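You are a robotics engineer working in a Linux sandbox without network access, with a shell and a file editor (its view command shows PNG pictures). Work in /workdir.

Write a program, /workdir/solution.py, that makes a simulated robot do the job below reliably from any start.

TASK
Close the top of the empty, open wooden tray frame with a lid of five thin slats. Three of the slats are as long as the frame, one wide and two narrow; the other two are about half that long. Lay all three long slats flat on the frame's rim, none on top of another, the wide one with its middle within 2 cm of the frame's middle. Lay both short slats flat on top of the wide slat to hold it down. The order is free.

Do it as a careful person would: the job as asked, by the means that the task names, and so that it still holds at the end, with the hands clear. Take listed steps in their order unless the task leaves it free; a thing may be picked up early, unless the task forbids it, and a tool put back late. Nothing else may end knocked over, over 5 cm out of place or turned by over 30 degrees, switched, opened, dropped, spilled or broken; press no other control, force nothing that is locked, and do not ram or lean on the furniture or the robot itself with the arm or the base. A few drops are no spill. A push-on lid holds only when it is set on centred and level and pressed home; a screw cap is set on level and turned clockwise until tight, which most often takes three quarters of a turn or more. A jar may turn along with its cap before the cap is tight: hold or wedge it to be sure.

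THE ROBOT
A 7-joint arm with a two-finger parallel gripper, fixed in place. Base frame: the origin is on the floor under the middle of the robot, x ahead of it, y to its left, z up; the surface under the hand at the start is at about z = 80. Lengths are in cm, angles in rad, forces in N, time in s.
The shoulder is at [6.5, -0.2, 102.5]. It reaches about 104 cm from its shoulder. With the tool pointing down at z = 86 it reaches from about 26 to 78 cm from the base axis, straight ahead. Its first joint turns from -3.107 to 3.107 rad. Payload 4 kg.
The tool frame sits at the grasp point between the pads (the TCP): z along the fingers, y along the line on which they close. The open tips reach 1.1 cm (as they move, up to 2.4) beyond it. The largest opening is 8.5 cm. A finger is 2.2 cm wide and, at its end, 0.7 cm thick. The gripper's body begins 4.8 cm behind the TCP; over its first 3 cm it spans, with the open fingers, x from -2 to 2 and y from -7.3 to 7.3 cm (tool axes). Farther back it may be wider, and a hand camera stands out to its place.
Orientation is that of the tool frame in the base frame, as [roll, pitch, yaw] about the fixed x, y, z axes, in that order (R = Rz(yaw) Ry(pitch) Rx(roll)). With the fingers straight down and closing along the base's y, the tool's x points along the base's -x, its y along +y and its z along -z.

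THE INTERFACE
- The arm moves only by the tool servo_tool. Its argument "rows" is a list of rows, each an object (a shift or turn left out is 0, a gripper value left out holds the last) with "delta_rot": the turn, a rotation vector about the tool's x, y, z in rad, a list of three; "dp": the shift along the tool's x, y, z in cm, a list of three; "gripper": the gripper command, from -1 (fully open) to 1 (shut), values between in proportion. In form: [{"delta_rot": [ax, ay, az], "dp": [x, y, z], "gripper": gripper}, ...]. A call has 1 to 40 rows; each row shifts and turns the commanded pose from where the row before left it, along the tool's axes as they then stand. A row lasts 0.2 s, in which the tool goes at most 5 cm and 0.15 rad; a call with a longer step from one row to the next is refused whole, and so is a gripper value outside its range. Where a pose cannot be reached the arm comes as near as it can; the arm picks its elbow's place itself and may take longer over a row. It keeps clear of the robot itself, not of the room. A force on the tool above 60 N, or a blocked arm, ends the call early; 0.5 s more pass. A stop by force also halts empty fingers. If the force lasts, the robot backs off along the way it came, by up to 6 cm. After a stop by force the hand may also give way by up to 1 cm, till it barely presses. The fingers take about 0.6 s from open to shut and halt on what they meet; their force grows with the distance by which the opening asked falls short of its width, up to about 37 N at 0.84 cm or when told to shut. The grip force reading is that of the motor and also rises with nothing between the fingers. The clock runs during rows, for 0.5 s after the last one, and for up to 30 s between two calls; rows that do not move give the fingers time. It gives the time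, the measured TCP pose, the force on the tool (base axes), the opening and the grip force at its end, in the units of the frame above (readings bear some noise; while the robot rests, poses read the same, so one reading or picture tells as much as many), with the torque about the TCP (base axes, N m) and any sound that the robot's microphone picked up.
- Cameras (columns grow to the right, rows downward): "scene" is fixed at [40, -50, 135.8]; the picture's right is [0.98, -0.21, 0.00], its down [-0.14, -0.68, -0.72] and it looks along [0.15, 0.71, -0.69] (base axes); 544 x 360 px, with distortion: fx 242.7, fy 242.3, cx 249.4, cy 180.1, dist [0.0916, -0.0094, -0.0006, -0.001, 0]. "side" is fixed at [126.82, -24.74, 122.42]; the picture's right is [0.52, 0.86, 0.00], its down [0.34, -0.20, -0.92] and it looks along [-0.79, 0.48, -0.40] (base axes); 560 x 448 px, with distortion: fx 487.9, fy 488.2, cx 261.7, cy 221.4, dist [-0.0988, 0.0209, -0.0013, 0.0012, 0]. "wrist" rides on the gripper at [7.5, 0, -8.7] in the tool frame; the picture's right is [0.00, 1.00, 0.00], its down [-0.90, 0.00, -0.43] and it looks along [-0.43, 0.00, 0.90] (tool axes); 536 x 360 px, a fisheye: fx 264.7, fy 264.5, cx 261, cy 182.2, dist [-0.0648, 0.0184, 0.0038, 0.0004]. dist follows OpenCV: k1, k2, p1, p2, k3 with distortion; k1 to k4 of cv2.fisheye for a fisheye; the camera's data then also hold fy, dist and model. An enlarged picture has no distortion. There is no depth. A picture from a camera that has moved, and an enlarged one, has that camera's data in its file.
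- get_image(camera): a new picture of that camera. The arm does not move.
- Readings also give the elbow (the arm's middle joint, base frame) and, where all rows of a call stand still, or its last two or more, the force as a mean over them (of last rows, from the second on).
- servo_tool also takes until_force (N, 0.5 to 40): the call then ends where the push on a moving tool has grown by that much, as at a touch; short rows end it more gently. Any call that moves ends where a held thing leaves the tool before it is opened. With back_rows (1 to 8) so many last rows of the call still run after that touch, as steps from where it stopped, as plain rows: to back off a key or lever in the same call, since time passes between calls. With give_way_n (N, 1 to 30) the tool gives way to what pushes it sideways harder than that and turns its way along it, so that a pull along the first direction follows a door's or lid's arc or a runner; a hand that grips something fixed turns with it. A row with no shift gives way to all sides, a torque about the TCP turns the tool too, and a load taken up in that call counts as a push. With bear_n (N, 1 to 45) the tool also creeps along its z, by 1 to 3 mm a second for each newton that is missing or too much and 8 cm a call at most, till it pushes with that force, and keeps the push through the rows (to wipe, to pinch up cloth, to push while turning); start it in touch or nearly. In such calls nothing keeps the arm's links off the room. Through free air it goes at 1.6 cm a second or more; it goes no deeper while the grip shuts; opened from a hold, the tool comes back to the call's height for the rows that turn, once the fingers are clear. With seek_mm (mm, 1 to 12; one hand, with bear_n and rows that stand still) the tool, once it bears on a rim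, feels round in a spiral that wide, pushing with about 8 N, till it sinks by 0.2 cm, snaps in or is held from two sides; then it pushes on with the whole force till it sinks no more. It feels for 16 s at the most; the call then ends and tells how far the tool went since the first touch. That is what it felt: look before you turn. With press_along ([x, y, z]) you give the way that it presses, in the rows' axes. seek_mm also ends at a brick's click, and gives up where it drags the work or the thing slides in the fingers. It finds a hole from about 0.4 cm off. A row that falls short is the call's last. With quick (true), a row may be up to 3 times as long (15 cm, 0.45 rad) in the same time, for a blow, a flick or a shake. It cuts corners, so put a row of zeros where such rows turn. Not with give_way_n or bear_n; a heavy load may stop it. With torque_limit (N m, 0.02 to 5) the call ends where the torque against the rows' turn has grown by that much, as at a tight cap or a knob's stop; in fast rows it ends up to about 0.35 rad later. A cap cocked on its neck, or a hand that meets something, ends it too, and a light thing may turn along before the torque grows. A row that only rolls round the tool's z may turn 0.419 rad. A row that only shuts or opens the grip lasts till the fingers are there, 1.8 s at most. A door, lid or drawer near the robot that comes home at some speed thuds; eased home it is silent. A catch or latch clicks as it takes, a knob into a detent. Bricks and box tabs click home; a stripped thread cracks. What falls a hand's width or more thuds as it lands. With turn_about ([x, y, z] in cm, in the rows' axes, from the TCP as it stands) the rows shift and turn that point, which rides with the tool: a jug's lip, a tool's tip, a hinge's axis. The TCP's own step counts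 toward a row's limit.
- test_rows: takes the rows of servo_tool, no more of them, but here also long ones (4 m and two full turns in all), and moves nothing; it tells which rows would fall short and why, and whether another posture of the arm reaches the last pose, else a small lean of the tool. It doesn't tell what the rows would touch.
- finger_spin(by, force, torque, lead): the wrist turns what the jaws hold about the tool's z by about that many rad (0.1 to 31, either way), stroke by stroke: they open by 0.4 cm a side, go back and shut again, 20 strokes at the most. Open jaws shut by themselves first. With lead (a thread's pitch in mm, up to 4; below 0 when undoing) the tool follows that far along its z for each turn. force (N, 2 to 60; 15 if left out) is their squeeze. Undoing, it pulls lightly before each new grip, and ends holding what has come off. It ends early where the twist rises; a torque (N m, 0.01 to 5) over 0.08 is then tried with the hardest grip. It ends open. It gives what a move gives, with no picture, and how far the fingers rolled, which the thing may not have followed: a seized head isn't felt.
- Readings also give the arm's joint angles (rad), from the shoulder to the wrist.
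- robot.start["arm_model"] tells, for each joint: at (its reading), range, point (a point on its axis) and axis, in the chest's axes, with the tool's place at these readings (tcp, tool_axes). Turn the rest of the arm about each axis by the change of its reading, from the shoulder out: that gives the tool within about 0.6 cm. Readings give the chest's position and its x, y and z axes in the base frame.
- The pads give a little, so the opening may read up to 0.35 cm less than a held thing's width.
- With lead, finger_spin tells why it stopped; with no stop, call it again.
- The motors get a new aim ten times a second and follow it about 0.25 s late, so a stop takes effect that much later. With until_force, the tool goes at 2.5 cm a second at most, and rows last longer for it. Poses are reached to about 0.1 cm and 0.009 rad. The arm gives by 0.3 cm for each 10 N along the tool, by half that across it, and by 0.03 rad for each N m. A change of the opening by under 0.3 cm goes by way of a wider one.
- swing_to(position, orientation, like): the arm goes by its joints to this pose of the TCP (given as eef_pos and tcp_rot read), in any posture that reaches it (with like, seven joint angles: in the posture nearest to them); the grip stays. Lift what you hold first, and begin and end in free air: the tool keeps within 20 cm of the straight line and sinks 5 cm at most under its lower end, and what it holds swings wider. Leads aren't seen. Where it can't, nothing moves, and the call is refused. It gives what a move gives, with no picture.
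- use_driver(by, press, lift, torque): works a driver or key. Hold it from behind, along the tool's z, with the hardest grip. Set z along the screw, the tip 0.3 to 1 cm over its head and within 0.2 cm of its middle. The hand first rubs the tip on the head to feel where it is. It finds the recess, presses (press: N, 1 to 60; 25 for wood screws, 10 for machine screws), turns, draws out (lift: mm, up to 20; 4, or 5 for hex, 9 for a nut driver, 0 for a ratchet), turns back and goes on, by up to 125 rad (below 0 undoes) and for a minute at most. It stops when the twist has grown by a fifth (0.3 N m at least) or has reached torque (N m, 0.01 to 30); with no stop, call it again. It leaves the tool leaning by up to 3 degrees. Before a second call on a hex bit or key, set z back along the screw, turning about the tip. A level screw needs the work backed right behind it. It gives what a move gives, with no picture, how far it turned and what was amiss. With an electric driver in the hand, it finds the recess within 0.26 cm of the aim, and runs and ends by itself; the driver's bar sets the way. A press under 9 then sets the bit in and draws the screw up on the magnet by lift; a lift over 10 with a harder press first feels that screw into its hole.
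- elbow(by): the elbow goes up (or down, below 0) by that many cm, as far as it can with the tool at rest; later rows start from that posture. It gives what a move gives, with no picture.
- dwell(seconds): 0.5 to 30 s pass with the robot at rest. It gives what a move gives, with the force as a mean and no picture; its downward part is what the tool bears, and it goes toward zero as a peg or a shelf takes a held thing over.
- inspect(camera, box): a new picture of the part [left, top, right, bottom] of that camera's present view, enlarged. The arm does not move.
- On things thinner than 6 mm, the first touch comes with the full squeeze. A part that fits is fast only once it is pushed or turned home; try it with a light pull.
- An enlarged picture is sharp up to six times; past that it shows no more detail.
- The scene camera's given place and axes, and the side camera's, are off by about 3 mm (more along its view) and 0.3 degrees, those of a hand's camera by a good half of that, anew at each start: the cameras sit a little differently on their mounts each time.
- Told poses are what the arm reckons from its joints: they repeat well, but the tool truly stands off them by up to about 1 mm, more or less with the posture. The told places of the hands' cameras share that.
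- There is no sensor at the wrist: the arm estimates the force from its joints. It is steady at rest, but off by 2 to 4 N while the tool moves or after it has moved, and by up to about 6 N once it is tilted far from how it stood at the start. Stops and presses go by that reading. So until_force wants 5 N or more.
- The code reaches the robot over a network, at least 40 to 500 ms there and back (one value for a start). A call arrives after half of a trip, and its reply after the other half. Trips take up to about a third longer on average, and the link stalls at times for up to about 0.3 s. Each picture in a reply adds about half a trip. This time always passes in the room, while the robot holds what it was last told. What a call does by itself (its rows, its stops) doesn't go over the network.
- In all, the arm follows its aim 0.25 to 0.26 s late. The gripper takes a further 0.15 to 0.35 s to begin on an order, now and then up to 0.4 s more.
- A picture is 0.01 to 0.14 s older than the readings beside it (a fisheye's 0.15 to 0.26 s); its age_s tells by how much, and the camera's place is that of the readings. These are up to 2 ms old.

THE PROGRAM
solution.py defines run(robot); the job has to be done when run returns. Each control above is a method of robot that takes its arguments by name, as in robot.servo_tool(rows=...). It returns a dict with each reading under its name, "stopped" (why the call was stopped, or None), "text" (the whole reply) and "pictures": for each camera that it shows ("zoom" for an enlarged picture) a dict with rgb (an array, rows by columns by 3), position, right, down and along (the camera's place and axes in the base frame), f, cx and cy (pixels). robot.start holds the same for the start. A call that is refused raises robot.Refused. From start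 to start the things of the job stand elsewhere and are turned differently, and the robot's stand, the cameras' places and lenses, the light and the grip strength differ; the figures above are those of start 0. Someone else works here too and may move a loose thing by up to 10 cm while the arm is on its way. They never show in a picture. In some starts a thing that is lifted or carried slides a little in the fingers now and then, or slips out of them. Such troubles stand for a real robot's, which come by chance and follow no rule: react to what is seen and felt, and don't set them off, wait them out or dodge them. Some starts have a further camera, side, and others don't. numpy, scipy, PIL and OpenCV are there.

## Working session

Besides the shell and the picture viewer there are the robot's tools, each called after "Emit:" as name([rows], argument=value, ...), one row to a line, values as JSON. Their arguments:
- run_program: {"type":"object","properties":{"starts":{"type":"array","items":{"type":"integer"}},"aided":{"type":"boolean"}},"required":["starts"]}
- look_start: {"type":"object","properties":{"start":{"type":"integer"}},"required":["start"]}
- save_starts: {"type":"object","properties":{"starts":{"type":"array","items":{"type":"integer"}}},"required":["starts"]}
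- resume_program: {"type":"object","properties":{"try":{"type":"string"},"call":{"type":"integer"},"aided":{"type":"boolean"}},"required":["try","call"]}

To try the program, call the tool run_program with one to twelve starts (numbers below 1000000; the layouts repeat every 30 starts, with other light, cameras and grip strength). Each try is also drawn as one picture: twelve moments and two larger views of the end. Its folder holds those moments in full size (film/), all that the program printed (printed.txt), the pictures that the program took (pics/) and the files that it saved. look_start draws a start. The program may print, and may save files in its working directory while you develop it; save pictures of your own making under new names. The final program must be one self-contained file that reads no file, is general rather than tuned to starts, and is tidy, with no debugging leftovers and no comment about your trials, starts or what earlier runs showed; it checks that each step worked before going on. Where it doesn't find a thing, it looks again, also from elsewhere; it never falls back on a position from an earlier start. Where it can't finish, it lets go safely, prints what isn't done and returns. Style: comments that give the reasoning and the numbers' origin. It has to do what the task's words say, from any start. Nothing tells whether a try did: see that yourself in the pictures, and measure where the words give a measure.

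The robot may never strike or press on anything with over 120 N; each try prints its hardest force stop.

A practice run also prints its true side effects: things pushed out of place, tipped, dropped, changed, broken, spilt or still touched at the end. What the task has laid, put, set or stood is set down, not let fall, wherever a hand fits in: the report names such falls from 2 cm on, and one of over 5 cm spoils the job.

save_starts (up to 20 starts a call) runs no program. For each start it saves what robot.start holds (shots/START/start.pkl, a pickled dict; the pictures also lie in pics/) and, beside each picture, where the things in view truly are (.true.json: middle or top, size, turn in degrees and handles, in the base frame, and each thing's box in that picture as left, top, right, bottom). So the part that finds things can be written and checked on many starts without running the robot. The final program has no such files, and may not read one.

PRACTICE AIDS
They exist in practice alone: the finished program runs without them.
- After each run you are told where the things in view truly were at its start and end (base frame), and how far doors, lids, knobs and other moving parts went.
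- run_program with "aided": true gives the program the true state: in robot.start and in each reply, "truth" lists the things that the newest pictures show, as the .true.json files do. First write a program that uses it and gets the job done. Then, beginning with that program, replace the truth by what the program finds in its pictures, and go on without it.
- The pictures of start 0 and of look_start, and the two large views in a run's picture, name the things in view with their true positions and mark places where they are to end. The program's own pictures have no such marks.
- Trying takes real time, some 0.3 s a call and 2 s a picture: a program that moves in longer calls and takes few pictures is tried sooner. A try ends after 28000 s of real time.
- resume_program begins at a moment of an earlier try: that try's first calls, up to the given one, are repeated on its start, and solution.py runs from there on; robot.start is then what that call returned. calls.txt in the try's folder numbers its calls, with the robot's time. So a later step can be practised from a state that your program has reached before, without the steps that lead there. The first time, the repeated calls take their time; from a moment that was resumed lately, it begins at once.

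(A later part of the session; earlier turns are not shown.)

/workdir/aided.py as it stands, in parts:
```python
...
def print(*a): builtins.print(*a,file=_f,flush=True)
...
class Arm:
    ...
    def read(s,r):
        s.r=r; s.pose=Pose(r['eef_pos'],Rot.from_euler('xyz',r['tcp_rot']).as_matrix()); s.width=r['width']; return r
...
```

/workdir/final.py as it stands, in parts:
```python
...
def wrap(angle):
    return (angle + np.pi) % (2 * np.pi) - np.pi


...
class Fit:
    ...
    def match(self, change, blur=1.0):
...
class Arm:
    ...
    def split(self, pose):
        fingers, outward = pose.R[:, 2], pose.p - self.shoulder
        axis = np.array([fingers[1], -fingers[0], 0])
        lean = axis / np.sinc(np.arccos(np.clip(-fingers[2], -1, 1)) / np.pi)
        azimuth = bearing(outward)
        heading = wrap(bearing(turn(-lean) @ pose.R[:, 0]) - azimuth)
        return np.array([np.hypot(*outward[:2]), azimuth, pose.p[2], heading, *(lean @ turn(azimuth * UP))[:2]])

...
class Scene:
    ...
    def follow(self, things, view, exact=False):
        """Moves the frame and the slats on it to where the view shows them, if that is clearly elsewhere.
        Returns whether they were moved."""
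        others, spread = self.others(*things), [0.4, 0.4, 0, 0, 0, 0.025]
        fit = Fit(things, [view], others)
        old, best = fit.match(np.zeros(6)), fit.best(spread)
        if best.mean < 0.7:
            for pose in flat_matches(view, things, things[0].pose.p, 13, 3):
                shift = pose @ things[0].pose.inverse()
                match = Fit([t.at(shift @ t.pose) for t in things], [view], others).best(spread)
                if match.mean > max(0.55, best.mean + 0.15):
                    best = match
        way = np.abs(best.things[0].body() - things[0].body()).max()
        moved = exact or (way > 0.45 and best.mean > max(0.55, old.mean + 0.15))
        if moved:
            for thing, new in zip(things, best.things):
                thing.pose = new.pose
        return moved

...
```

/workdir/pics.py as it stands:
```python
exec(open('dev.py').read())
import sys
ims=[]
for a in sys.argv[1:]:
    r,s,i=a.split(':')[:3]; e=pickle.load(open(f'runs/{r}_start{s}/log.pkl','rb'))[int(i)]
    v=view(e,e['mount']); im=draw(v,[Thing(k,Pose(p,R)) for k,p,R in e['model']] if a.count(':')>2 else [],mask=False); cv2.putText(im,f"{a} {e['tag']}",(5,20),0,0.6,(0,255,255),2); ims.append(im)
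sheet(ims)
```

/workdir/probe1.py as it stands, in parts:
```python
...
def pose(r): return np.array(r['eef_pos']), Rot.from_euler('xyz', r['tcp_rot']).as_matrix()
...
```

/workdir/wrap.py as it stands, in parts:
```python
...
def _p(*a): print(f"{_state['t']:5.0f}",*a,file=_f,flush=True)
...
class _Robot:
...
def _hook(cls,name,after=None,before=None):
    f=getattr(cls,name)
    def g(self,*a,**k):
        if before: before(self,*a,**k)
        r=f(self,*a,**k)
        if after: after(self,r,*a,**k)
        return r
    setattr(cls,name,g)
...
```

View /workdir/v/sheet.png

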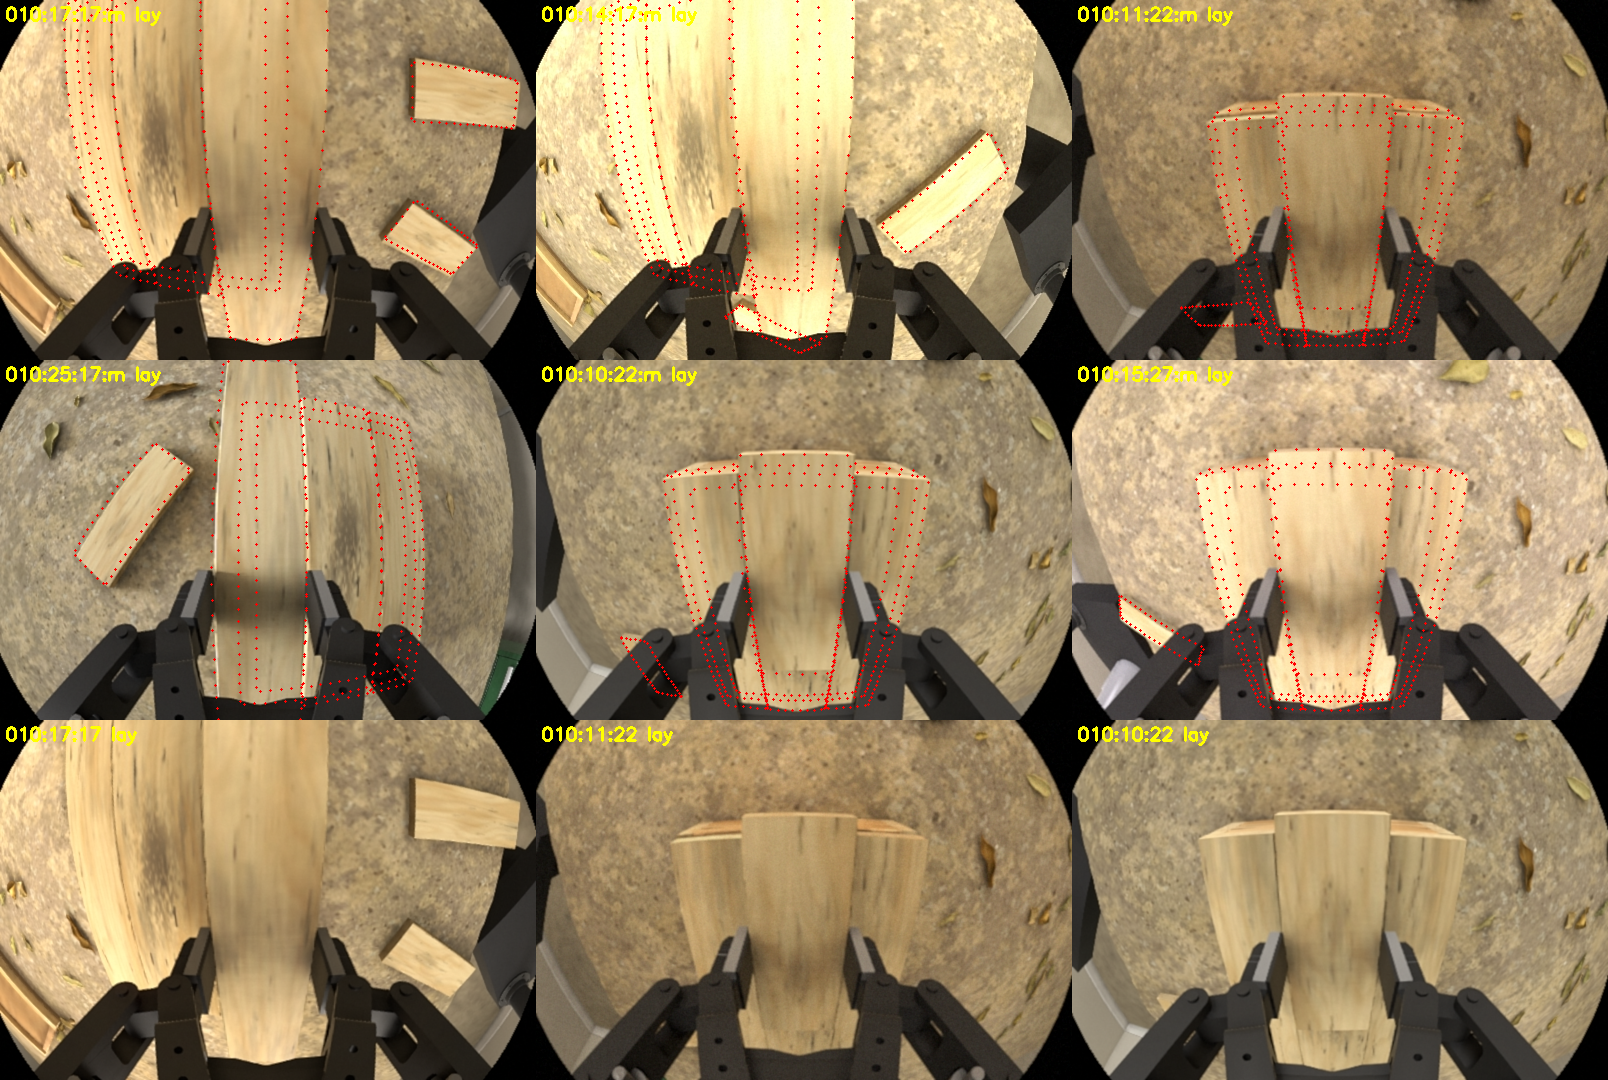

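```bash
cd /workdir && for d in runs/008_* runs/009_* runs/010_*; do grep -B3 -A5 'left the tool' $d/trace.txt | grep 'left the tool\|LOCATE\|rows' | cut -c1-135 | sed "s/^/$(basename $d) /" | grep -B1 -A3 'left the tool' | grep -v '^--' ; done | head -90
```

```text
(no output)
```

```bash
cd /workdir && for d in runs/008_* runs/009_* runs/010_*; do python3 - $d <<'E'
import sys,re
L=open(sys.argv[1]+'/trace.txt').read().split('\n')
for i,l in enumerate(L):
    if 'RECOVER' in l:
        prev=[x for x in L[:i] if '#' in x][-3:]
        if float(re.search(r' w ([\d.]+)',prev[-1]).group(1))>4 and float(re.search(r' w ([\d.]+)',prev[-2]).group(1))>7: continue
        loc=[x for x in L[i:] if 'LOCATE' in x][:1]
        print(sys.argv[1][5:],l.strip())
        for p in prev[-2:]: print('    ',re.sub(r'F \[.*?\] q \[.*?\]','',p)[:150])
        print('    ',loc[0][:110] if loc else '')
E
done | head -120
```

```text
008_start1 132 RECOVER narrow
       130     #59 rows 4  p [68.59 11.71 85.83] w 4.6  
       132     #60 rows 17  p [55.1  26.01 90.78] w 0.0  stopped in row 10: the held thing left the tool; the commanded pose is
       134   LOCATE narrow True [63.86 17.67 80.6 ] q 0.87/0.77 n27 err [-0.02  0.04  0.  ] -0.0 tilt 0/0
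008_start1 172 RECOVER narrow
       169     #74 rows 4  p [63.33 19.51 85.86] w 4.6  
       172     #75 rows 24  p [52.72 27.47 90.03] w 0.0  stopped in row 12: the held thing left the tool; the commanded pose is
       173   LOCATE narrow True [56.66 22.79 80.6 ] q 0.90/0.83 n27 err [ 0.02 -0.06  0.  ] 0.0 tilt 0/0
009_start13 207 RECOVER short
       204     #104 rows 3  p [25.79 22.64 82.34] w 4.6  
       207     #105 rows 4  p [25.79 22.65 85.93] w 0.0  stopped in row 4: the held thing left the tool; the commanded pose is 
       210   LOCATE short True [25.91 22.78 80.6 ] q 0.90/0.83 n3 err [0.05 0.07 0.  ] 0.0 tilt 0/0
009_start21 83 RECOVER wide
        81     #35 rows 3  p [27.15 69.45 82.25] w 6.01  
        83     #36 rows 4  p [27.15 69.49 85.68] w 0.0  stopped in row 4: the held thing left the tool; the commanded pose is 
        86   LOCATE wide True [26.88 69.7  80.6 ] q 0.87/0.73 n3 err [0.02 0.01 0.  ] -0.2 tilt 0/0
009_start21 109 RECOVER wide
       108     #49 rows 4  p [27.1  69.54 85.87] w 5.75  
       109     #50 rows 31  p [28.8  68.15 86.21] w 0.0  stopped in row 3: the held thing left the tool; the commanded pose is 
       112   LOCATE wide True [26.97 69.65 80.6 ] q 0.88/0.76 n3 err [-0.09 -0.01  0.  ] -0.1 tilt 0/0
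009_start21 238 RECOVER short
       236     #115 rows 3  p [35.24 25.35 82.32] w 4.6  
       238     #116 rows 4  p [35.24 25.34 85.78] w 0.0  stopped in row 4: the held thing left the tool; the commanded pose is 
       241   LOCATE short True [35.25 25.27 80.6 ] q 0.89/0.81 n3 err [0.06 0.01 0.  ] 0.3 tilt 0/0
009_start21 258 RECOVER short
       256     #129 rows 4  p [35.25 25.22 85.86] w 4.6  
       258     #130 rows 25  p [37.67 28.52 90.71] w 0.0  stopped in row 7: the held thing left the tool; the commanded pose is 
       260   LOCATE short True [35.72 26.   80.6 ] q 0.89/0.80 n27 err [-0.02 -0.01  0.  ] 0.2 tilt 0/0
009_start27 93 RECOVER wide
        90     #36 rows 4  p [46.37 33.24 85.52] w 6.01  
        93     #37 rows 30  p [55.53 19.21 88.2 ] w 0.0  stopped in row 11: the held thing left the tool; the commanded pose is
        96   LOCATE wide True [52.55 25.12 80.6 ] q 0.86/0.80 n27 err [0.07 0.11 0.  ] -0.3 tilt 0/0
009_start3 164 RECOVER short
       162     #81 rows 3  p [25.34 31.67 82.36] w 4.61  
       164     #82 rows 4  p [25.33 31.7  85.88] w 0.0  stopped in row 4: the held thing left the tool; the commanded pose is 
       167   LOCATE short True [25.1  31.77 80.6 ] q 0.86/0.74 n3 err [0.06 0.1  0.  ] 0.1 tilt 0/0
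009_start3 188 RECOVER short
       185     #95 rows 4  p [25.08 31.74 85.83] w 4.61  
       188     #96 rows 19  p [35.87 36.23 90.69] w 0.0  stopped in row 13: the held thing left the tool; the commanded pose is
       190   LOCATE short True [34.22 38.24 80.6 ] q 0.85/0.82 n27 err [-0.04  0.18  0.  ] 0.6 tilt 0/0
009_start3 219 RECOVER narrow
       217     #111 rows 7 7 p [51.31 26.03 87.2 ] w 6.44  
       219     #112 rows 3  p [51.69 26.3  88.05] w 0.0  stopped in row 1: the held thing left the tool; the commanded pose is 
       223   LOCATE narrow False [46.41 29.5  85.2 ] (best 0.79/0.63) n27 err [-0.16 -2.41  0.  ] -4.2 tilt 0/0 BAD
009_start3 220 RECOVER narrow
       219     #112 rows 3  p [51.69 26.3  88.05] w 0.0  stopped in row 1: the held thing left the tool; the commanded pose is 
       220     #113 rows 5  p [51.72 26.33 89.1 ] w 0.0  stopped in row 3: the held thing left the tool; the commanded pose is 
       223   LOCATE narrow False [46.41 29.5  85.2 ] (best 0.79/0.63) n27 err [-0.16 -2.41  0.  ] -4.2 tilt 0/0 BAD
009_start8 128 RECOVER wide
       126     #56 rows 3  p [59.94 35.89 88.93] w 0.0  
       128     #57 rows 3  p [59.94 35.89 88.93] w 7.81  
       132   LOCATE wide True [59.54 35.99 87.23] q 0.74/0.58 n3 err [-0.24 -0.58  1.93] -0.3 tilt 18/0 BAD
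009_start8 152 RECOVER wide
       150     #74 rows 3  p [59.7  36.16 89.54] w 0.0  
       152     #75 rows 3  p [59.7  36.16 89.54] w 7.87  
       156   LOCATE wide True [59.5  36.01 87.44] q 0.74/0.60 n3 err [-0.29 -0.69  2.11] -0.3 tilt 19/0 BAD
010_start15 131 RECOVER narrow
       127     #59 rows 4  p [ 73.81 -19.78  85.89] w 4.61  
       131     #60 rows 23  p [61.08 17.69 91.  ] w 0.0  stopped in row 17: the held thing left the tool; the commanded pose is
       133   LOCATE narrow True [67.47 13.44 80.6 ] q 0.88/0.79 n25 err [0.16 0.   0.  ] 0.3 tilt 0/180
010_start15 222 RECOVER short
       220     #112 rows 3  p [33.48 22.95 82.31] w 4.61  
       222     #113 rows 4  p [33.45 22.93 85.77] w 0.0  stopped in row 4: the held thing left the tool; the commanded pose is 
       225   LOCATE short True [33.34 22.78 80.6 ] q 0.90/0.86 n1 err [-0.01  0.08  0.  ] -0.7 tilt 0/0
010_start3 124 RECOVER narrow
       122     #58 rows 3  p [80.04  6.17 82.49] w 4.61  
       124     #59 rows 4  p [80.07  6.26 85.96] w 0.0  stopped in row 4: the held thing left the tool; the commanded pose is 
       126   LOCATE narrow True [81.81  8.02 80.6 ] q 0.90/0.76 n1 err [0.01 0.15 0.  ] 0.5 tilt 0/0
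```

```bash
cd /workdir && python3 - <<'E'
def sub(f,a,b):
    s=open(f).read(); assert s.count(a)==1,(f,a,s.count(a)); open(f,'w').write(s.replace(a,b))
sub('src/d_eyes.py','''                if match.mean > max(0.55, best.mean + 0.15):
                    best = match''','''                if match.sides > 2 and match.mean > best.mean + 0.15:
                    best = match''')
sub('src/d_eyes.py','''best.mean > max(0.55, old.mean + 0.15))''','''best.mean > max(0.66, old.mean + 0.15))''')
E
cat > inject.py <<'E'

# ======== development only: lets a slat fall near the frame, to practise the recovery
_rng=np.random.default_rng(int(_SEED)); _inj={'armed':False,'done':set(),'seeded':False}
def _arm_it(s,slat,tool):
    global _rng
    if not _inj['seeded']: _rng=np.random.default_rng(int(abs(s.scene.frame.pose.p[0])*1000)+_SEED); _inj['seeded']=True
    if slat not in _inj['done'] and len(_inj['done'])<6:
        _inj['done'].add(slat); _inj['armed']=2 if _rng.random()<(0.3 if slat.kind=='short' else 0.6) else 0; _inj['w']=2*slat.half[1]
_hook(Hand,'carry',before=_arm_it)
_servo=_Robot.servo_tool
def _servo2(s,**k):
    if _inj['armed']:
        _inj['armed']-=1
        if not _inj['armed']:
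            rows=k['rows']; left=np.cumsum([np.linalg.norm(r['dp']) for r in rows][::-1])[::-1]
            n=max(0,int(np.argmax(left<_rng.uniform(2,20)))-1); rows=[dict(r) for r in rows[:n+3]]
            rows[n]['gripper']=1-2*min(8.5,_inj['w']+1.5)/8.5
            _p('INJECT at',n,'of',len(k['rows']))
            _servo(s,rows=rows); r=_servo(s,rows=[{'gripper':1.0},{},{}]); r['stopped']='the held thing left the tool'
            return r
    return _servo(s,**k)
_Robot.servo_tool=_servo2
E
cat > build.sh <<'E'
cd /workdir
cat src/*.py > final.py
if [ "$1" = final ]; then cp final.py solution.py
elif [ "$1" = inject ]; then (cat final.py wrap.py; echo "_SEED=$2"; cat inject.py) > solution.py
else cat final.py wrap.py > solution.py; fi
python3 -m py_compile solution.py && wc -l final.py
E
sh build.sh inject 1
```

```text
1088 final.py
```

Emit:
run_program(starts=[18,19,20,22,23,26,28,29], aided=true)

```text
start 18: the program ran to its end; ended at 266 s after 138 calls; force stops 0; side effects: frame was pushed out of place; picture: runs/011_start18/film.png
truly, at the start (base frame, cm): long slat middle [70.9, 11.9, 80.6], turned 159.0 degrees; tray frame middle [46.7, 32.5, 82.3], turned 135.0 degrees; long slat middle [62.1, -1.8, 80.6], turned 112.0 degrees; wide slat middle [30.2, 52.5, 80.6], turned 135.0 degrees; short slat middle [43.3, 11.9, 80.6], turned 33.0 degrees; short slat middle [20.0, 40.8, 80.6], turned -19.0 degrees; dry leaf middle [38.8, 55.7, 80.5], turned 71.0 degrees; pencil middle [9.2, 72.8, 80.4], turned 138.0 degrees; dry leaf middle [43.3, 58.7, 80.2], turned 70.0 degrees
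truly, at the end (base frame, cm): long slat middle [48.1, 24.4, 85.2], turned 136.0 degrees; tray frame middle [51.7, 28.3, 82.3], turned 136.0 degrees; long slat middle [55.5, 32.1, 85.2], turned 136.0 degrees; wide slat middle [51.8, 28.3, 85.2], turned -44.0 degrees; short slat middle [56.5, 23.3, 86.4], turned -44.0 degrees; short slat middle [46.7, 32.8, 86.4], turned 136.0 degrees; dry leaf middle [54.9, 44.7, 80.3], turned 78.0 degrees; dry leaf middle [75.6, 24.7, 80.2], turned 66.0 degrees; dry leaf middle [53.0, 51.9, 80.5], turned -16.0 degrees; dry leaf middle [77.8, 40.8, 80.5], turned 106.0 degrees; dry leaf middle [65.9, 55.4, 80.4], turned -178.0 degrees; dry leaf middle [38.8, 55.7, 80.5], turned 71.0 degrees; dry leaf middle [43.3, 58.7, 80.2], turned 70.0 degrees; dry leaf middle [67.8, 57.8, 80.7], turned -78.0 degrees; dry leaf middle [51.7, 63.4, 80.2], turned 36.0 degrees; dry leaf middle [78.2, 56.2, 80.4], turned -55.0 degrees
Setback with a narrow slat: the slat slipped out of the fingers
Setback with a short slat: the slat slipped out of the fingers
Setback with a short slat: the held thing left the tool
The lid is laid.

start 19: the program ran to its end; ended at 334 s after 178 calls; force stops 0; side effects: none; picture: runs/011_start19/film.png
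truly, at the start (base frame, cm): long slat middle [62.0, -6.2, 80.6], turned -47.0 degrees; tray frame middle [64.3, 33.0, 82.3], turned 140.0 degrees; long slat middle [49.6, 7.7, 80.6], turned -134.0 degrees; wide slat middle [18.9, 51.8, 80.6], turned 135.0 degrees; short slat middle [41.9, 25.6, 80.6], turned 98.0 degrees; short slat middle [23.6, 24.0, 80.6], turned -61.0 degrees; dry leaf middle [54.9, 44.7, 80.3], turned 78.0 degrees; dry leaf middle [75.6, 24.7, 80.2], turned 66.0 degrees
truly, at the end (base frame, cm): long slat middle [61.0, 28.9, 85.2], turned -41.0 degrees; tray frame middle [64.3, 33.0, 82.3], turned 140.0 degrees; long slat middle [68.0, 36.9, 85.2], turned 139.0 degrees; wide slat middle [64.3, 33.1, 85.2], turned -41.0 degrees; short slat middle [69.5, 28.6, 86.4], turned -41.0 degrees; short slat middle [59.3, 37.3, 86.4], turned 139.0 degrees; dry leaf middle [75.6, 24.7, 80.2], turned 66.0 degrees; dry leaf middle [77.8, 40.8, 80.5], turned 106.0 degrees; dry leaf middle [54.9, 44.7, 80.3], turned 78.0 degrees; dry leaf middle [53.0, 51.9, 80.5], turned -16.0 degrees; dry leaf middle [65.9, 55.4, 80.4], turned -178.0 degrees; dry leaf middle [67.8, 57.8, 80.7], turned -78.0 degrees; dry leaf middle [82.4, 52.2, 80.4], turned 160.0 degrees; dry leaf middle [78.2, 56.2, 80.4], turned -55.0 degrees; dry leaf middle [85.0, 53.5, 80.4], turned 134.0 degrees; dry leaf middle [92.8, 44.0, 80.4], turned -41.0 degrees
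Setback with a narrow slat: the slat slipped out of the fingers
Setback with a wide slat: the slat slipped out of the fingers
Setback with a narrow slat: the slat slipped out of the fingers
Setback with a short slat: the slat slipped out of the fingers
The lid is laid.

start 20: the program ran to its end; ended at 215 s after 106 calls; force stops 0; side effects: none; picture: runs/011_start20/film.png
truly, at the start (base frame, cm): long slat middle [76.7, 14.6, 80.6], turned 133.0 degrees; tray frame middle [48.2, 35.1, 82.3], turned 137.0 degrees; long slat middle [59.3, 3.3, 80.6], turned 172.0 degrees; wide slat middle [9.5, 68.8, 80.6], turned 135.0 degrees; short slat middle [26.5, 31.2, 80.6], turned 119.0 degrees; short slat middle [29.8, 50.8, 80.6], turned 2.0 degrees; dry leaf middle [42.3, 59.3, 80.5], turned 71.0 degrees; pencil middle [12.7, 76.4, 80.4], turned 138.0 degrees; dry leaf middle [56.5, 55.4, 80.5], turned -16.0 degrees
truly, at the end (base frame, cm): long slat middle [44.8, 31.3, 85.2], turned 137.0 degrees; tray frame middle [48.2, 35.1, 82.3], turned 137.0 degrees; long slat middle [52.0, 39.1, 85.2], turned 137.0 degrees; wide slat middle [48.3, 35.2, 85.2], turned -43.0 degrees; short slat middle [53.2, 30.8, 86.4], turned -43.0 degrees; short slat middle [43.5, 39.8, 86.4], turned -43.0 degrees; dry leaf middle [58.4, 48.3, 80.3], turned 78.0 degrees; dry leaf middle [56.5, 55.4, 80.5], turned -16.0 degrees; dry leaf middle [42.3, 59.3, 80.5], turned 71.0 degrees; dry leaf middle [79.2, 28.3, 80.2], turned 66.0 degrees; dry leaf middle [69.4, 59.0, 80.4], turned -178.0 degrees; dry leaf middle [55.2, 66.9, 80.2], turned 36.0 degrees; dry leaf middle [81.4, 44.3, 80.5], turned 106.0 degrees; dry leaf middle [71.3, 61.3, 80.7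], turned -78.0 degrees; dry leaf middle [66.6, 69.8, 80.3], turned 164.0 degrees
The lid is laid.

start 22: the program ran to its end; ended at 261 s after 138 calls; force stops 0; side effects: none; picture: runs/011_start22/film.png
truly, at the start (base frame, cm): long slat middle [81.2, 17.0, 80.6], turned 42.0 degrees; tray frame middle [61.0, 38.6, 82.3], turned 135.0 degrees; long slat middle [62.7, 12.9, 80.6], turned -121.0 degrees; wide slat middle [23.3, 36.7, 80.6], turned 135.0 degrees; short slat middle [48.3, 27.8, 80.6], turned 46.0 degrees; short slat middle [41.2, 48.3, 80.6], turned 136.0 degrees; dry leaf middle [49.4, 59.3, 80.5], turned 71.0 degrees; dry leaf middle [63.6, 55.4, 80.5], turned -16.0 degrees; pencil middle [19.8, 76.4, 80.4], turned 138.0 degrees; dry leaf middle [62.3, 66.9, 80.2], turned 36.0 degrees
truly, at the end (base frame, cm): long slat middle [57.3, 34.8, 85.2], turned -45.0 degrees; tray frame middle [61.0, 38.6, 82.3], turned 135.0 degrees; long slat middle [64.8, 42.4, 85.2], turned 135.0 degrees; wide slat middle [61.0, 38.7, 85.2], turned -45.0 degrees; short slat middle [65.8, 33.9, 86.4], turned -45.0 degrees; short slat middle [56.2, 43.4, 86.4], turned -44.0 degrees; dry leaf middle [65.5, 48.3, 80.3], turned 78.0 degrees; dry leaf middle [63.6, 55.4, 80.5], turned -16.0 degrees; dry leaf middle [49.4, 59.3, 80.5], turned 71.0 degrees; dry leaf middle [76.5, 59.0, 80.4], turned -178.0 degrees; dry leaf middle [86.3, 28.3, 80.2], turned 66.0 degrees; dry leaf middle [88.4, 44.3, 80.5], turned 106.0 degrees; dry leaf middle [78.4, 61.3, 80.7], turned -78.0 degrees; dry leaf middle [62.3, 66.9, 80.2], turned 36.0 degrees; dry leaf middle [73.7, 69.8, 80.3], turned 164.0 degrees; dry leaf middle [81.4, 65.9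, 80.4], turned 82.0 degrees
Setback with a narrow slat: the slat slipped out of the fingers
Setback with a narrow slat: the slat slipped out of the fingers
The lid is laid.

start 23: the program ran to its end; ended at 309 s after 173 calls; force stops 0; side effects: none; picture: runs/011_start23/film.png
truly, at the start (base frame, cm): long slat middle [75.6, 14.2, 80.6], turned -35.0 degrees; tray frame middle [46.7, 32.5, 82.3], turned 135.0 degrees; long slat middle [68.1, -4.0, 80.6], turned 45.0 degrees; wide slat middle [9.4, 54.9, 80.6], turned 135.0 degrees; short slat middle [35.5, 19.2, 80.6], turned -34.0 degrees; short slat middle [19.2, 33.2, 80.6], turned 85.0 degrees; dry leaf middle [38.8, 55.7, 80.5], turned 71.0 degrees; dry leaf middle [43.3, 58.7, 80.2], turned 70.0 degrees; dry leaf middle [54.9, 44.7, 80.3], turned 78.0 degrees; dry leaf middle [53.0, 51.9, 80.5], turned -16.0 degrees
truly, at the end (base frame, cm): long slat middle [75.9, 14.6, 80.6], turned -33.0 degrees; tray frame middle [46.7, 32.5, 82.3], turned 135.0 degrees; long slat middle [64.1, 22.9, 81.2], turned 44.0 degrees; wide slat middle [9.4, 54.9, 80.6], turned 135.0 degrees; short slat middle [35.5, 19.2, 80.6], turned -34.0 degrees; short slat middle [19.2, 33.2, 80.6], turned 85.0 degrees; dry leaf middle [75.6, 24.7, 80.2], turned 66.0 degrees; dry leaf middle [77.8, 40.8, 80.5], turned 106.0 degrees
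Setback with a narrow slat: the slat slipped out of the fingers
Setback with a narrow slat: the fingers missed the slat
Setback with a narrow slat: the fingers missed the slat
Setback with a narrow slat: the fingers missed the slat
Setback with a narrow slat: the slat was not where it had been seen
Setback with a narrow slat: the slat was not where it had been seen
Setback with a narrow slat: the fingers missed the slat
Not finished, as a narrow slat is not to be found. Slats not laid: narrow, wide, narrow, short, short.

start 26: the program ran to its end; ended at 298 s after 173 calls; force stops 0; side effects: none; picture: runs/011_start26/film.png
truly, at the start (base frame, cm): long slat middle [76.8, 16.8, 80.6], turned -69.0 degrees; tray frame middle [50.6, 42.2, 82.3], turned 142.0 degrees; long slat middle [56.3, 8.3, 80.6], turned 173.0 degrees; wide slat middle [16.0, 62.8, 80.6], turned 135.0 degrees; short slat middle [42.4, 23.2, 80.6], turned 86.0 degrees; short slat middle [16.8, 45.7, 80.6], turned -73.0 degrees
truly, at the end (base frame, cm): long slat middle [47.4, 38.1, 85.2], turned -39.0 degrees; tray frame middle [50.6, 42.2, 82.3], turned 142.0 degrees; long slat middle [53.9, 46.5, 85.2], turned 141.0 degrees; wide slat middle [50.7, 42.2, 85.2], turned -39.0 degrees; short slat middle [55.9, 38.1, 86.4], turned -39.0 degrees; short slat middle [45.4, 46.6, 86.4], turned 142.0 degrees; dry leaf middle [62.0, 51.8, 80.3], turned 78.0 degrees; dry leaf middle [60.1, 58.9, 80.5], turned -16.0 degrees; dry leaf middle [45.9, 62.8, 80.5], turned 71.0 degrees; dry leaf middle [72.9, 62.5, 80.4], turned -178.0 degrees; dry leaf middle [58.7, 70.5, 80.2], turned 36.0 degrees; dry leaf middle [82.7, 31.8, 80.2], turned 66.0 degrees; dry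 leaf middle [74.8, 64.9, 80.7], turned -78.0 degrees; dry leaf middle [84.9, 47.8, 80.5], turned 106.0 degrees; dry leaf middle [70.2, 73.3, 80.3], turned 164.0 degrees; dry leaf middle [77.8, 69.5, 80.4], turned 82.0 degrees
Setback with a narrow slat: the slat slipped out of the fingers
Setback with a wide slat: the slat slipped out of the fingers
Setback with a narrow slat: the slat slipped out of the fingers
Setback with a short slat: the slat slipped out of the fingers
The lid is laid.

start 28: the program ran to its end; ended at 293 s after 171 calls; force stops 0; side effects: none; picture: runs/011_start28/film.png
truly, at the start (base frame, cm): long slat middle [75.7, 8.8, 80.6], turned 29.0 degrees; tray frame middle [49.0, 32.3, 82.3], turned -33.0 degrees; long slat middle [63.4, 20.4, 80.6], turned 39.0 degrees; wide slat middle [33.6, 71.5, 80.6], turned 135.0 degrees; short slat middle [46.2, 6.4, 80.6], turned 142.0 degrees; short slat middle [31.0, 41.8, 80.6], turned -121.0 degrees; pencil middle [9.2, 72.8, 80.4], turned 138.0 degrees; dry leaf middle [38.8, 55.7, 80.5], turned 71.0 degrees
truly, at the end (base frame, cm): long slat middle [46.2, 27.9, 85.2], turned -33.0 degrees; tray frame middle [49.0, 32.3, 82.3], turned -33.0 degrees; long slat middle [51.9, 36.9, 85.2], turned -33.0 degrees; wide slat middle [49.2, 32.3, 85.2], turned -33.0 degrees; short slat middle [54.6, 28.8, 86.4], turned 147.0 degrees; short slat middle [43.4, 36.0, 86.4], turned 147.0 degrees; dry leaf middle [54.9, 44.7, 80.3], turned 78.0 degrees; dry leaf middle [53.0, 51.9, 80.5], turned -16.0 degrees; dry leaf middle [75.6, 24.7, 80.2], turned 66.0 degrees; dry leaf middle [38.8, 55.7, 80.5], turned 71.0 degrees; dry leaf middle [65.9, 55.4, 80.4], turned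 -178.0 degrees; dry leaf middle [77.8, 40.8, 80.5], turned 106.0 degrees; dry leaf middle [67.8, 57.8, 80.7], turned -78.0 degrees; dry leaf middle [51.7, 63.4, 80.2], turned 36.0 degrees; dry leaf middle [63.1, 66.2, 80.3], turned 164.0 degrees; dry leaf middle [70.8, 62.4, 80.4], turned 82.0 degrees
Setback with a narrow slat: the slat slipped out of the fingers
Setback with a narrow slat: the slat slipped out of the fingers
Setback with a narrow slat: the slat slipped out of the fingers
Setback with a short slat: the slat slipped out of the fingers
The lid is laid.

start 29: the program ran to its end; ended at 263 s after 129 calls; force stops 0; side effects: none; picture: runs/011_start29/film.png
truly, at the start (base frame, cm): long slat middle [88.8, 16.7, 80.6], turned 43.0 degrees; tray frame middle [48.1, 33.5, 82.3], turned -46.0 degrees; long slat middle [68.6, -0.1, 80.6], turned -23.0 degrees; wide slat middle [5.2, 56.3, 80.6], turned 135.0 degrees; short slat middle [45.4, 7.6, 80.6], turned -65.0 degrees; short slat middle [31.0, 49.0, 80.6], turned -125.0 degrees; dry leaf middle [58.4, 48.3, 80.3], turned 78.0 degrees; dry leaf middle [56.5, 55.4, 80.5], turned -16.0 degrees; dry leaf middle [42.3, 59.3, 80.5], turned 71.0 degrees; dry leaf middle [79.2, 28.3, 80.2], turned 66.0 degrees; dry leaf middle [46.9, 62.2, 80.2], turned 70.0 degrees; dry leaf middle [81.4, 44.3, 80.5], turned 106.0 degrees; dry leaf middle [69.4, 59.0, 80.4], turned -178.0 degrees; dry leaf middle [55.2, 66.9, 80.2], turned 36.0 degrees; dry leaf middle [71.3, 61.3, 80.7], turned -78.0 degrees
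truly, at the end (base frame, cm): long slat middle [44.3, 30.0, 85.2], turned -45.0 degrees; tray frame middle [48.1, 33.5, 82.3], turned -46.0 degrees; long slat middle [52.0, 37.4, 85.2], turned -45.0 degrees; wide slat middle [48.3, 33.6, 85.2], turned -45.0 degrees; short slat middle [52.9, 28.8, 86.4], turned -45.0 degrees; short slat middle [43.4, 38.5, 86.4], turned -45.0 degrees; dry leaf middle [58.4, 48.3, 80.3], turned 78.0 degrees; dry leaf middle [56.5, 55.4, 80.5], turned -16.0 degrees; dry leaf middle [42.3, 59.3, 80.5], turned 71.0 degrees; dry leaf middle [79.2, 28.3, 80.2], turned 66.0 degrees; dry leaf middle [69.4, 59.0, 80.4], turned -178.0 degrees; dry leaf middle [81.4, 44.3, 80.5], turned 106.0 degrees; dry leaf middle [55.2, 66.9, 80.2], turned 36.0 degrees; dry leaf middle [71.3, 61.3, 80.7], turned -78.0 degrees
Setback with a short slat: the slat slipped out of the fingers
The lid is laid.
```

```bash
cd /workdir && grep -v '   #' runs/011_start18/trace.txt | cut -c1-150 | sed -n 10,60p; grep '   #' runs/011_start18/trace.txt | cut -c1-160 | sed -n 5,24p
```

```text
   26 SURVEY narrow [71.1  12.14 80.6 ] q 0.82/0.75 n86
   39   PIC 4 calibrate
   39   FOLLOW True 1 old 0.50 new 0.83 [-0.25 -0.16] q 0.83/0.34 n2 err [0.26 0.05 0.  ] -0.1 tilt 0/0
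   46   PIC 5 calibrate
   46   FOLLOW True 1 old 0.65 new 0.86 [ 0.29 -0.17] q 0.86/0.52 n2 err [-0.06 -0.03  0.  ] 0.0 tilt 0/0
   46 CALIB True [-0.12  0.07 -0.25] 80.0 err [0.09 0.01 0.  ] 0.0 tilt 0/0
   46 LAY narrow (0, 5.2)
   50   PIC 6 find
   50   LOCATE narrow True [62.01 -1.81 80.6 ] q 0.89/0.65 n1 err [0.03 0.08 0.  ] 0.0 tilt 0/0
   50   GRASP tilt 0 x 0.0 roll 0 open 6.4 h -1.2 stretch 57.1
   52   PIC 7 pick
   52   CONFIRM True q 0.87/0.58 n1 err [0.27 0.12 0.  ] 0.1 tilt 0/0
   59 INJECT at 13 of 16
   65 RECOVER narrow
   68   PIC 8 find
   68   LOCATE narrow True [55.75 30.32 85.2 ] q 0.81/0.64 n19 err [-0.12 -0.09 -0.  ] -0.3 tilt 0/0
   72   PIC 9 find
   72   LOCATE narrow True [55.83 30.26 85.2 ] q 0.82/0.61 n1 err [-0.03 -0.08 -0.  ] -0.2 tilt 0/0
   74   PIC 10 check_lid
   74   FOLLOW True 1 old 0.07 new 0.33 [0.   0.42] q 0.80/0.60 n5 err [-0.01 -0.11 -0.  ] -0.0 tilt 0/0
   74   UNMOVED narrow True q 0.78/0.62 n1 err [-0.13 -0.09  0.  ] -0.4 tilt 0/0
   74 LID [ 1.5  -0.82  0.01]
   74 LAY narrow (0, 5.2)
   76   PIC 11 find
   76   LOCATE narrow True [55.74 30.28 85.2 ] q 0.81/0.58 n1 err [-0.1  -0.12  0.  ] -0.3 tilt 0/0
   76   GRASP tilt 0 x 0.0 roll 0 open 6.4 h -1.3 stretch 60.3
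   79   PIC 12 pick
   79   CONFIRM True q 0.80/0.73 n1 err [-0.21 -0.14  0.  ] -0.2 tilt 0/0
   87   PIC 13 lay
   87   FOLLOW False 1 old 0.87 new 0.87 [-0.09  0.02] (best 0.87/0.80) n2 err [-0.01 -0.11 -0.  ] -0.0 tilt 0/0
   87   SET roll 0 [55.23 31.96 86.91]
   96   PIC 14 check_lid
   96   FOLLOW False 1 old 0.85 new 0.86 [0.01 0.07] (best 0.86/0.49) n2 err [-0.01 -0.11 -0.  ] -0.0 tilt 0/0
   96   LOCATE narrow True [55.24 31.92 85.2 ] q 0.85/0.64 n1 err [-0.06 -0.03 -0.  ] -0.4 tilt 0/0
   96 LID [ 0.03 -0.02 -0.01]
   96 LAY wide (0, 0)
  103   PIC 15 find
  103   LOCATE wide True [30.19 52.54 80.6 ] q 0.86/0.68 n1 err [ 0.03 -0.02  0.  ] 0.0 tilt 0/0
  103   GRASP tilt 0 x 0.0 roll 0 open 7.8 h 1.2 stretch 58.8
  106   PIC 16 pick
  106   CONFIRM True q 0.84/0.62 n1 err [-0.09 -0.05  0.  ] -0.0 tilt 0/0
  119   PIC 17 lay
  119   FOLLOW False 2 old 0.75 new 0.77 [ 0.03 -0.03] (best 0.77/0.55) n2 err [-0.01 -0.11 -0.  ] -0.0 tilt 0/0
  119   SET roll 0 [50.29 26.86 86.73]
  128   PIC 18 check_lid
  128   FOLLOW False 2 old 0.82 new 0.83 [-0.02  0.02] (best 0.83/-0.04) n2 err [-0.01 -0.11 -0.  ] -0.0 tilt 0/0
  128   LOCATE wide True [50.23 26.88 85.2 ] q 0.88/0.61 n1 err [-0.18 -0.06 -0.  ] -0.2 tilt 0/0
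  128   UNMOVED narrow True q 0.87/0.69 n1 err [-0.09 -0.05 -0.  ] -0.4 tilt 0/0
  128 LID [ 0.   -0.05 -0.01] [-0.06 -1.93 -0.  ]
  128 SLIDE wide [0.7  0.72 0.  ] 1.93 7.5
  143   PIC 19 check_lid
   39     #9 rows 31  p [ 45.84  34.02 100.3 ] w 8.5 F [-0.3, -1.2, 0.6] q [ 0.2  0.7 -1.   1.2  0.6  1.5  1.1] 
   46     #11 rows 27  p [ 47.44  31.54 100.28] w 8.5 F [-1.4, 1.2, -1.1] q [ 0.5  0.5 -0.2  1.3  0.1  1.3 -1.6] 
   50     #13 rows 14  p [62.75 -3.06 95.57] w 8.5 F [-1.1, 0.0, -0.3] q [-0.1  0.7 -0.1  1.2  0.1  1.3 -1.2] 
   52     #15 rows 4  p [61.96 -1.84 86.37] w 6.44 F [-0.4, -0.9, -0.7] q [-0.1  0.8 -0.1  1.3  0.1  1.1 -1.2] 
   54     #17 rows 3  p [61.83 -1.58 83.91] w 6.4 F [-1.1, 0.5, 0.1] q [-0.1  0.8 -0.1  1.4  0.1  1.  -1.2] 
   56     #18 rows 7 7 p [61.86 -1.6  82.32] w 6.4 F [1.0, 0.7, 1.1] q [-0.1  0.8 -0.1  1.4  0.1  1.  -1.2] 
   58     #19 rows 3  p [61.9  -1.62 82.4 ] w 4.6 F [-0.3, -0.2, 3.4] q [-0.1  0.8 -0.1  1.4  0.1  0.9 -1.2] 
   59     #20 rows 4  p [61.83 -1.56 85.83] w 4.6 F [-1.3, 0.4, -1.5] q [-0.1  0.8 -0.1  1.4  0.1  1.  -1.2] 
   63     #21 rows 16  p [50.23 36.26 89.58] w 6.08 F [-1.2, 1.3, -0.6] q [ 0.6  0.8 -0.2  1.2  0.1  1.2 -1.6] 
   65     #22 rows 3  p [50.28 36.22 89.58] w 0.0 F [-0.3, 0.8, -0.8] q [ 0.6  0.8 -0.2  1.2  0.1  1.2 -1.6] 
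   66     #23 rows 2  p [50.28 36.18 90.32] w 0.0 F [-1.0, -0.2, -0.8] q [ 0.6  0.8 -0.2  1.2  0.1  1.2 -1.6] 
   68     #24 rows 5  p [ 51.38  35.11 100.23] w 8.5 F [-0.4, -0.1, 1.0] q [ 0.6  0.7 -0.2  1.   0.1  1.4 -1.5] 
   72     #26 rows 5  p [ 56.83  29.27 100.15] w 8.5 F [-1.6, 1.6, 1.0] q [ 0.4  0.7 -0.2  1.   0.1  1.5 -1.4] 
   74     #28 rows 5  p [ 47.7   31.42 100.33] w 8.5 F [-2.0, 0.8, 0.8] q [ 0.5  0.6 -0.2  1.3  0.1  1.3 -1.5] 
   76     #30 rows 5  p [ 56.82  29.27 100.11] w 8.5 F [-1.6, -0.7, -0.2] q [ 0.4  0.7 -0.2  1.   0.1  1.5 -1.4] 
   79     #32 rows 5  p [55.7  30.23 90.95] w 6.44 F [0.0, 0.5, -1.1] q [ 0.5  0.8 -0.2  1.2  0.1  1.2 -1.4] 
   80     #34 rows 3  p [55.67 30.37 88.53] w 6.44 F [-2.2, -0.2, 1.1] q [ 0.4  0.8 -0.2  1.2  0.2  1.2 -1.4] 
   82     #35 rows 7 7 p [55.71 30.35 86.86] w 6.44 F [-2.2, -0.2, 1.2] q [ 0.4  0.8 -0.2  1.2  0.2  1.1 -1.4] 
   84     #36 rows 3  p [55.72 30.37 86.91] w 4.6 F [-1.6, 0.2, 2.0] q [ 0.4  0.8 -0.2  1.2  0.2  1.1 -1.4] 
   86     #37 rows 4  p [55.66 30.31 90.37] w 4.6 F [-1.6, 0.5, 0.1] q [ 0.4  0.8 -0.2  1.2  0.1  1.2 -1.4] 
```

```bash
cd /workdir && grep -v '   #' runs/011_start23/trace.txt | cut -c1-150 | sed -n 14,70p; python3 pics.py 011:23:6:m 011:23:8:m 011:23:9:m 011:23:10:m 011:23:11:m 011:23:12:m
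```

```text
   44   FOLLOW True 1 old 0.39 new 0.83 [-0.13 -0.36] q 0.83/0.43 n2 err [0.09 0.23 0.  ] 0.0 tilt 0/0
   44 CALIB True [-0.1  -0.17  0.09] 80.0 err [0.16 0.06 0.  ] -0.0 tilt 0/0
   44 LAY narrow (0, 5.2)
   49   PIC 6 find
   49   LOCATE narrow True [68.03 -3.96 80.6 ] q 0.89/0.77 n1 err [-0.02  0.08  0.  ] -0.4 tilt 0/0
   49   GRASP tilt 0 x 0.0 roll 0 open 6.4 h 0.8 stretch 63.1
   51   PIC 7 pick
   51   CONFIRM True q 0.91/0.78 n1 err [-0.22  0.03  0.  ] -0.4 tilt 0/0
   58 INJECT at 10 of 18
   64 RECOVER narrow
   67   PIC 8 find
   67   LOCATE narrow False [57.02 28.31 85.2 ] (best 0.74/-0.01) n19 err [-8.69  2.23  4.  ] -67.5 tilt 0/16 BAD
   71   PIC 9 find
   71   LOCATE narrow False [57.02 28.31 85.2 ] (best 0.77/0.21) n16 err [-8.69  2.23  4.  ] -67.5 tilt 0/16 BAD
   79   PIC 10 survey
   82   PIC 11 survey
   86   PIC 12 survey
   89   PIC 13 survey
   89 SURVEY narrow [64.15 23.1  80.6 ] q 0.83/0.69 n23
   96   PIC 14 find
   96   LOCATE narrow True [64.16 22.98 80.6 ] q 0.76/-0.02 n19 err [ 0.17  0.09 -0.6 ] -0.1 tilt 0/16 BAD
  102   PIC 15 check_lid
  102   FOLLOW False 1 old 0.84 new 0.84 [0.01 0.01] (best 0.84/0.41) n2 err [-0.16 -0.06  0.  ] -0.0 tilt 0/0
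  102 LID
  102 LAY narrow (0, 5.2)
  105   PIC 16 find
  105   LOCATE narrow True [74.75 15.29 81.8 ] q 0.70/0.53 n16 err [ 1.32 -0.4   1.2 ] -0.3 tilt 0/0 BAD
  111   PIC 17 find
  111   LOCATE narrow True [76.14 13.62 81.8 ] q 0.78/0.70 n19 err [-0.77  0.16  1.2 ] -0.0 tilt 0/0 BAD
  111   GRASP tilt 0 x -2.0 roll 0 open 6.4 h -0.8 stretch 71.1
  115   PIC 18 pick
  115   CONFIRM True q 0.86/0.75 n1 err [-1.47 -0.09  1.2 ] 0.5 tilt 0/0 BAD
  122 RECOVER narrow
  125   PIC 19 find
  125   LOCATE narrow True [76.37 13.36 81.8 ] q 0.69/0.64 n19 err [-1.11  0.26  1.2 ] 0.8 tilt 0/0 BAD
  131   PIC 20 check_lid
  131   FOLLOW False 1 old 0.83 new 0.84 [0.01 0.  ] (best 0.84/0.46) n2 err [-0.16 -0.06  0.  ] -0.0 tilt 0/0
  131 LID
  131 LAY narrow (0, 5.2)
  134   PIC 21 find
  134   LOCATE narrow True [76.41 13.45 81.8 ] q 0.76/0.64 n1 err [-1.09  0.15  1.2 ] -0.3 tilt 0/0 BAD
  134   GRASP tilt 0 x -2.0 roll 0 open 6.4 h -0.8 stretch 71.3
  136   PIC 22 pick
  136   CONFIRM True q 0.88/0.77 n1 err [-1.39 -0.06  1.2 ] 0.2 tilt 0/0 BAD
  144 RECOVER narrow
  147   PIC 23 find
  147   LOCATE narrow True [76.3  13.32 81.8 ] q 0.70/0.59 n1 err [-1.08  0.33  1.2 ] 0.8 tilt 0/0 BAD
  151   PIC 24 check_lid
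  151   FOLLOW False 1 old 0.83 new 0.83 [0.01 0.01] (best 0.83/0.39) n2 err [-0.16 -0.06  0.  ] -0.0 tilt 0/0
  151 LID
  151 LAY narrow (0, 5.2)
  154   PIC 25 find
  154   LOCATE narrow True [76.41 13.41 81.8 ] q 0.76/0.63 n1 err [-1.12  0.18  1.2 ] -0.2 tilt 0/0 BAD
  154   GRASP tilt 0 x -2.0 roll 0 open 6.4 h -0.8 stretch 71.3
  156   PIC 26 pick
  156   CONFIRM True q 0.87/0.70 n1 err [-1.37 -0.06  1.2 ] 0.2 tilt 0/0 BAD
  164 RECOVER narrow
```

View /workdir/v/sheet.png

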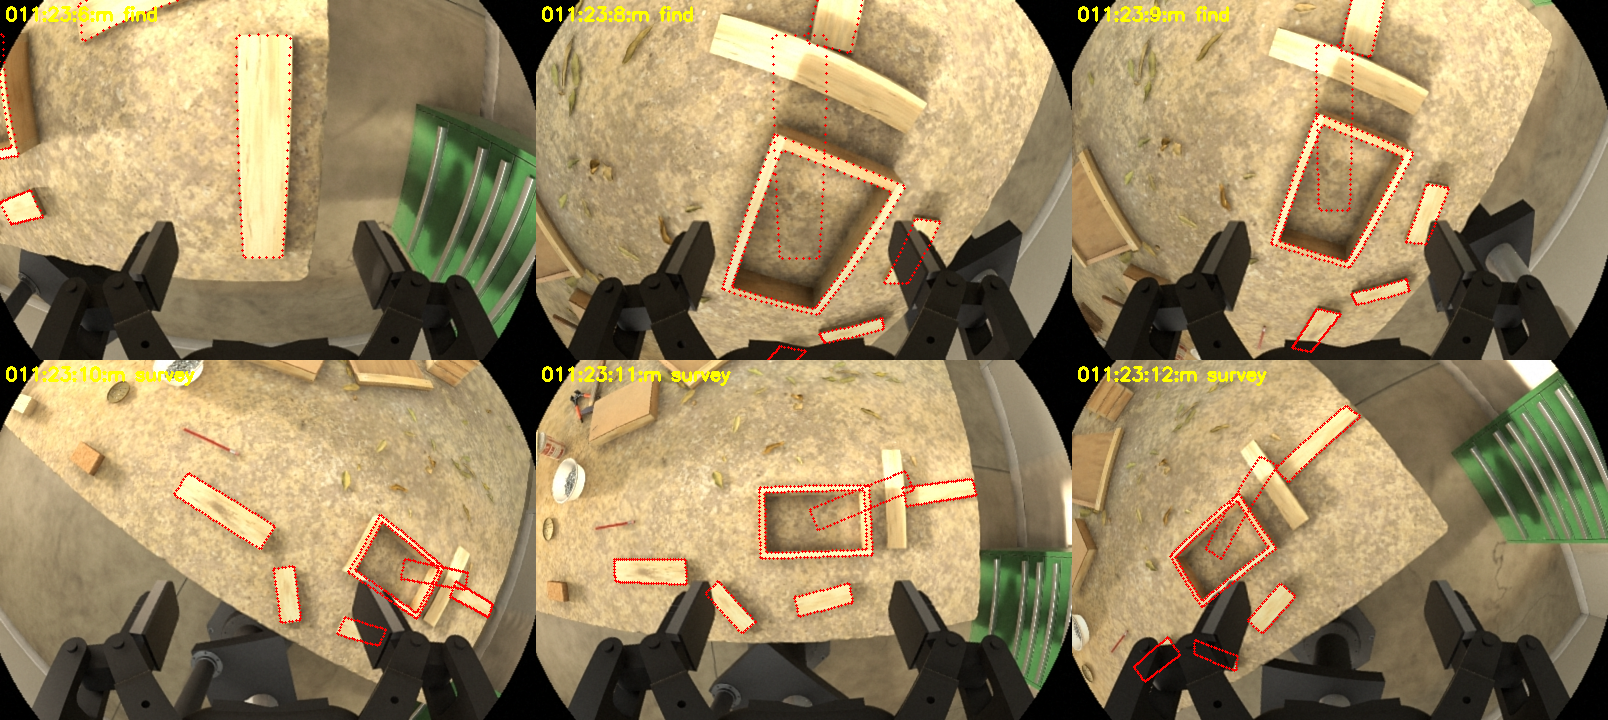

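```bash
cd /workdir && python3 - <<'E'
import pickle,numpy as np
L=pickle.load(open('runs/011_start18/log.pkl','rb'))
for i,e in enumerate(L[:12]):
    print(i,e['tag'],[(np.round(t['centre'],1).tolist(),t['yaw']) for t in e['truth'] if 'frame' in t['name']])
E
ls runs/011_start18 runs/011_start18/film; cat runs/011_start18/printed.txt; sed -n 15,26p runs/011_start18/calls.txt | cut -c1-200; python3 pics.py 011:18:5:m 011:18:6:m 011:18:7:m 011:18:8:m 011:18:9:m 011:18:10:m
```

```text
0 survey [([46.7, 32.5, 82.3], 135.0)]
1 survey [([46.7, 32.5, 82.3], 135.0)]
2 survey [([46.7, 32.5, 82.3], 135.0)]
3 survey [([46.7, 32.5, 82.3], 135.0)]
4 calibrate [([46.7, 32.5, 82.3], 135.0)]
5 calibrate [([46.7, 32.5, 82.3], 135.0)]
6 find [([46.7, 32.5, 82.3], 135.0)]
7 pick [([46.7, 32.5, 82.3], 135.0)]
8 find [([51.7, 28.3, 82.3], 136.0)]
9 find [([51.7, 28.3, 82.3], 136.0)]
10 check_lid [([51.7, 28.3, 82.3], 136.0)]
11 find [([51.7, 28.3, 82.3], 136.0)]
runs/011_start18:
calls.txt
film
film.png
log.pkl
pics
printed.txt
solution.py
trace.txt

runs/011_start18/film:
00_0s.png
01_20s.png
02_39s.png
03_58s.png
04_79s.png
05_103s.png
06_119s.png
07_143s.png
08_173s.png
09_207s.png
10_234s.png
11_266s.png
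Setback with a narrow slat: the slat slipped out of the fingers
Setback with a short slat: the slat slipped out of the fingers
Setback with a short slat: the held thing left the tool
The lid is laid.
15 52.0 s servo_tool
16 52.1 s get_image
17 53.6 s servo_tool
18 55.7 s servo_tool
19 57.5 s servo_tool
20 59.0 s servo_tool
21 62.9 s servo_tool
22 65.0 s servo_tool
23 66.0 s servo_tool
24 67.7 s servo_tool
25 67.8 s get_image
26 71.7 s servo_tool
```

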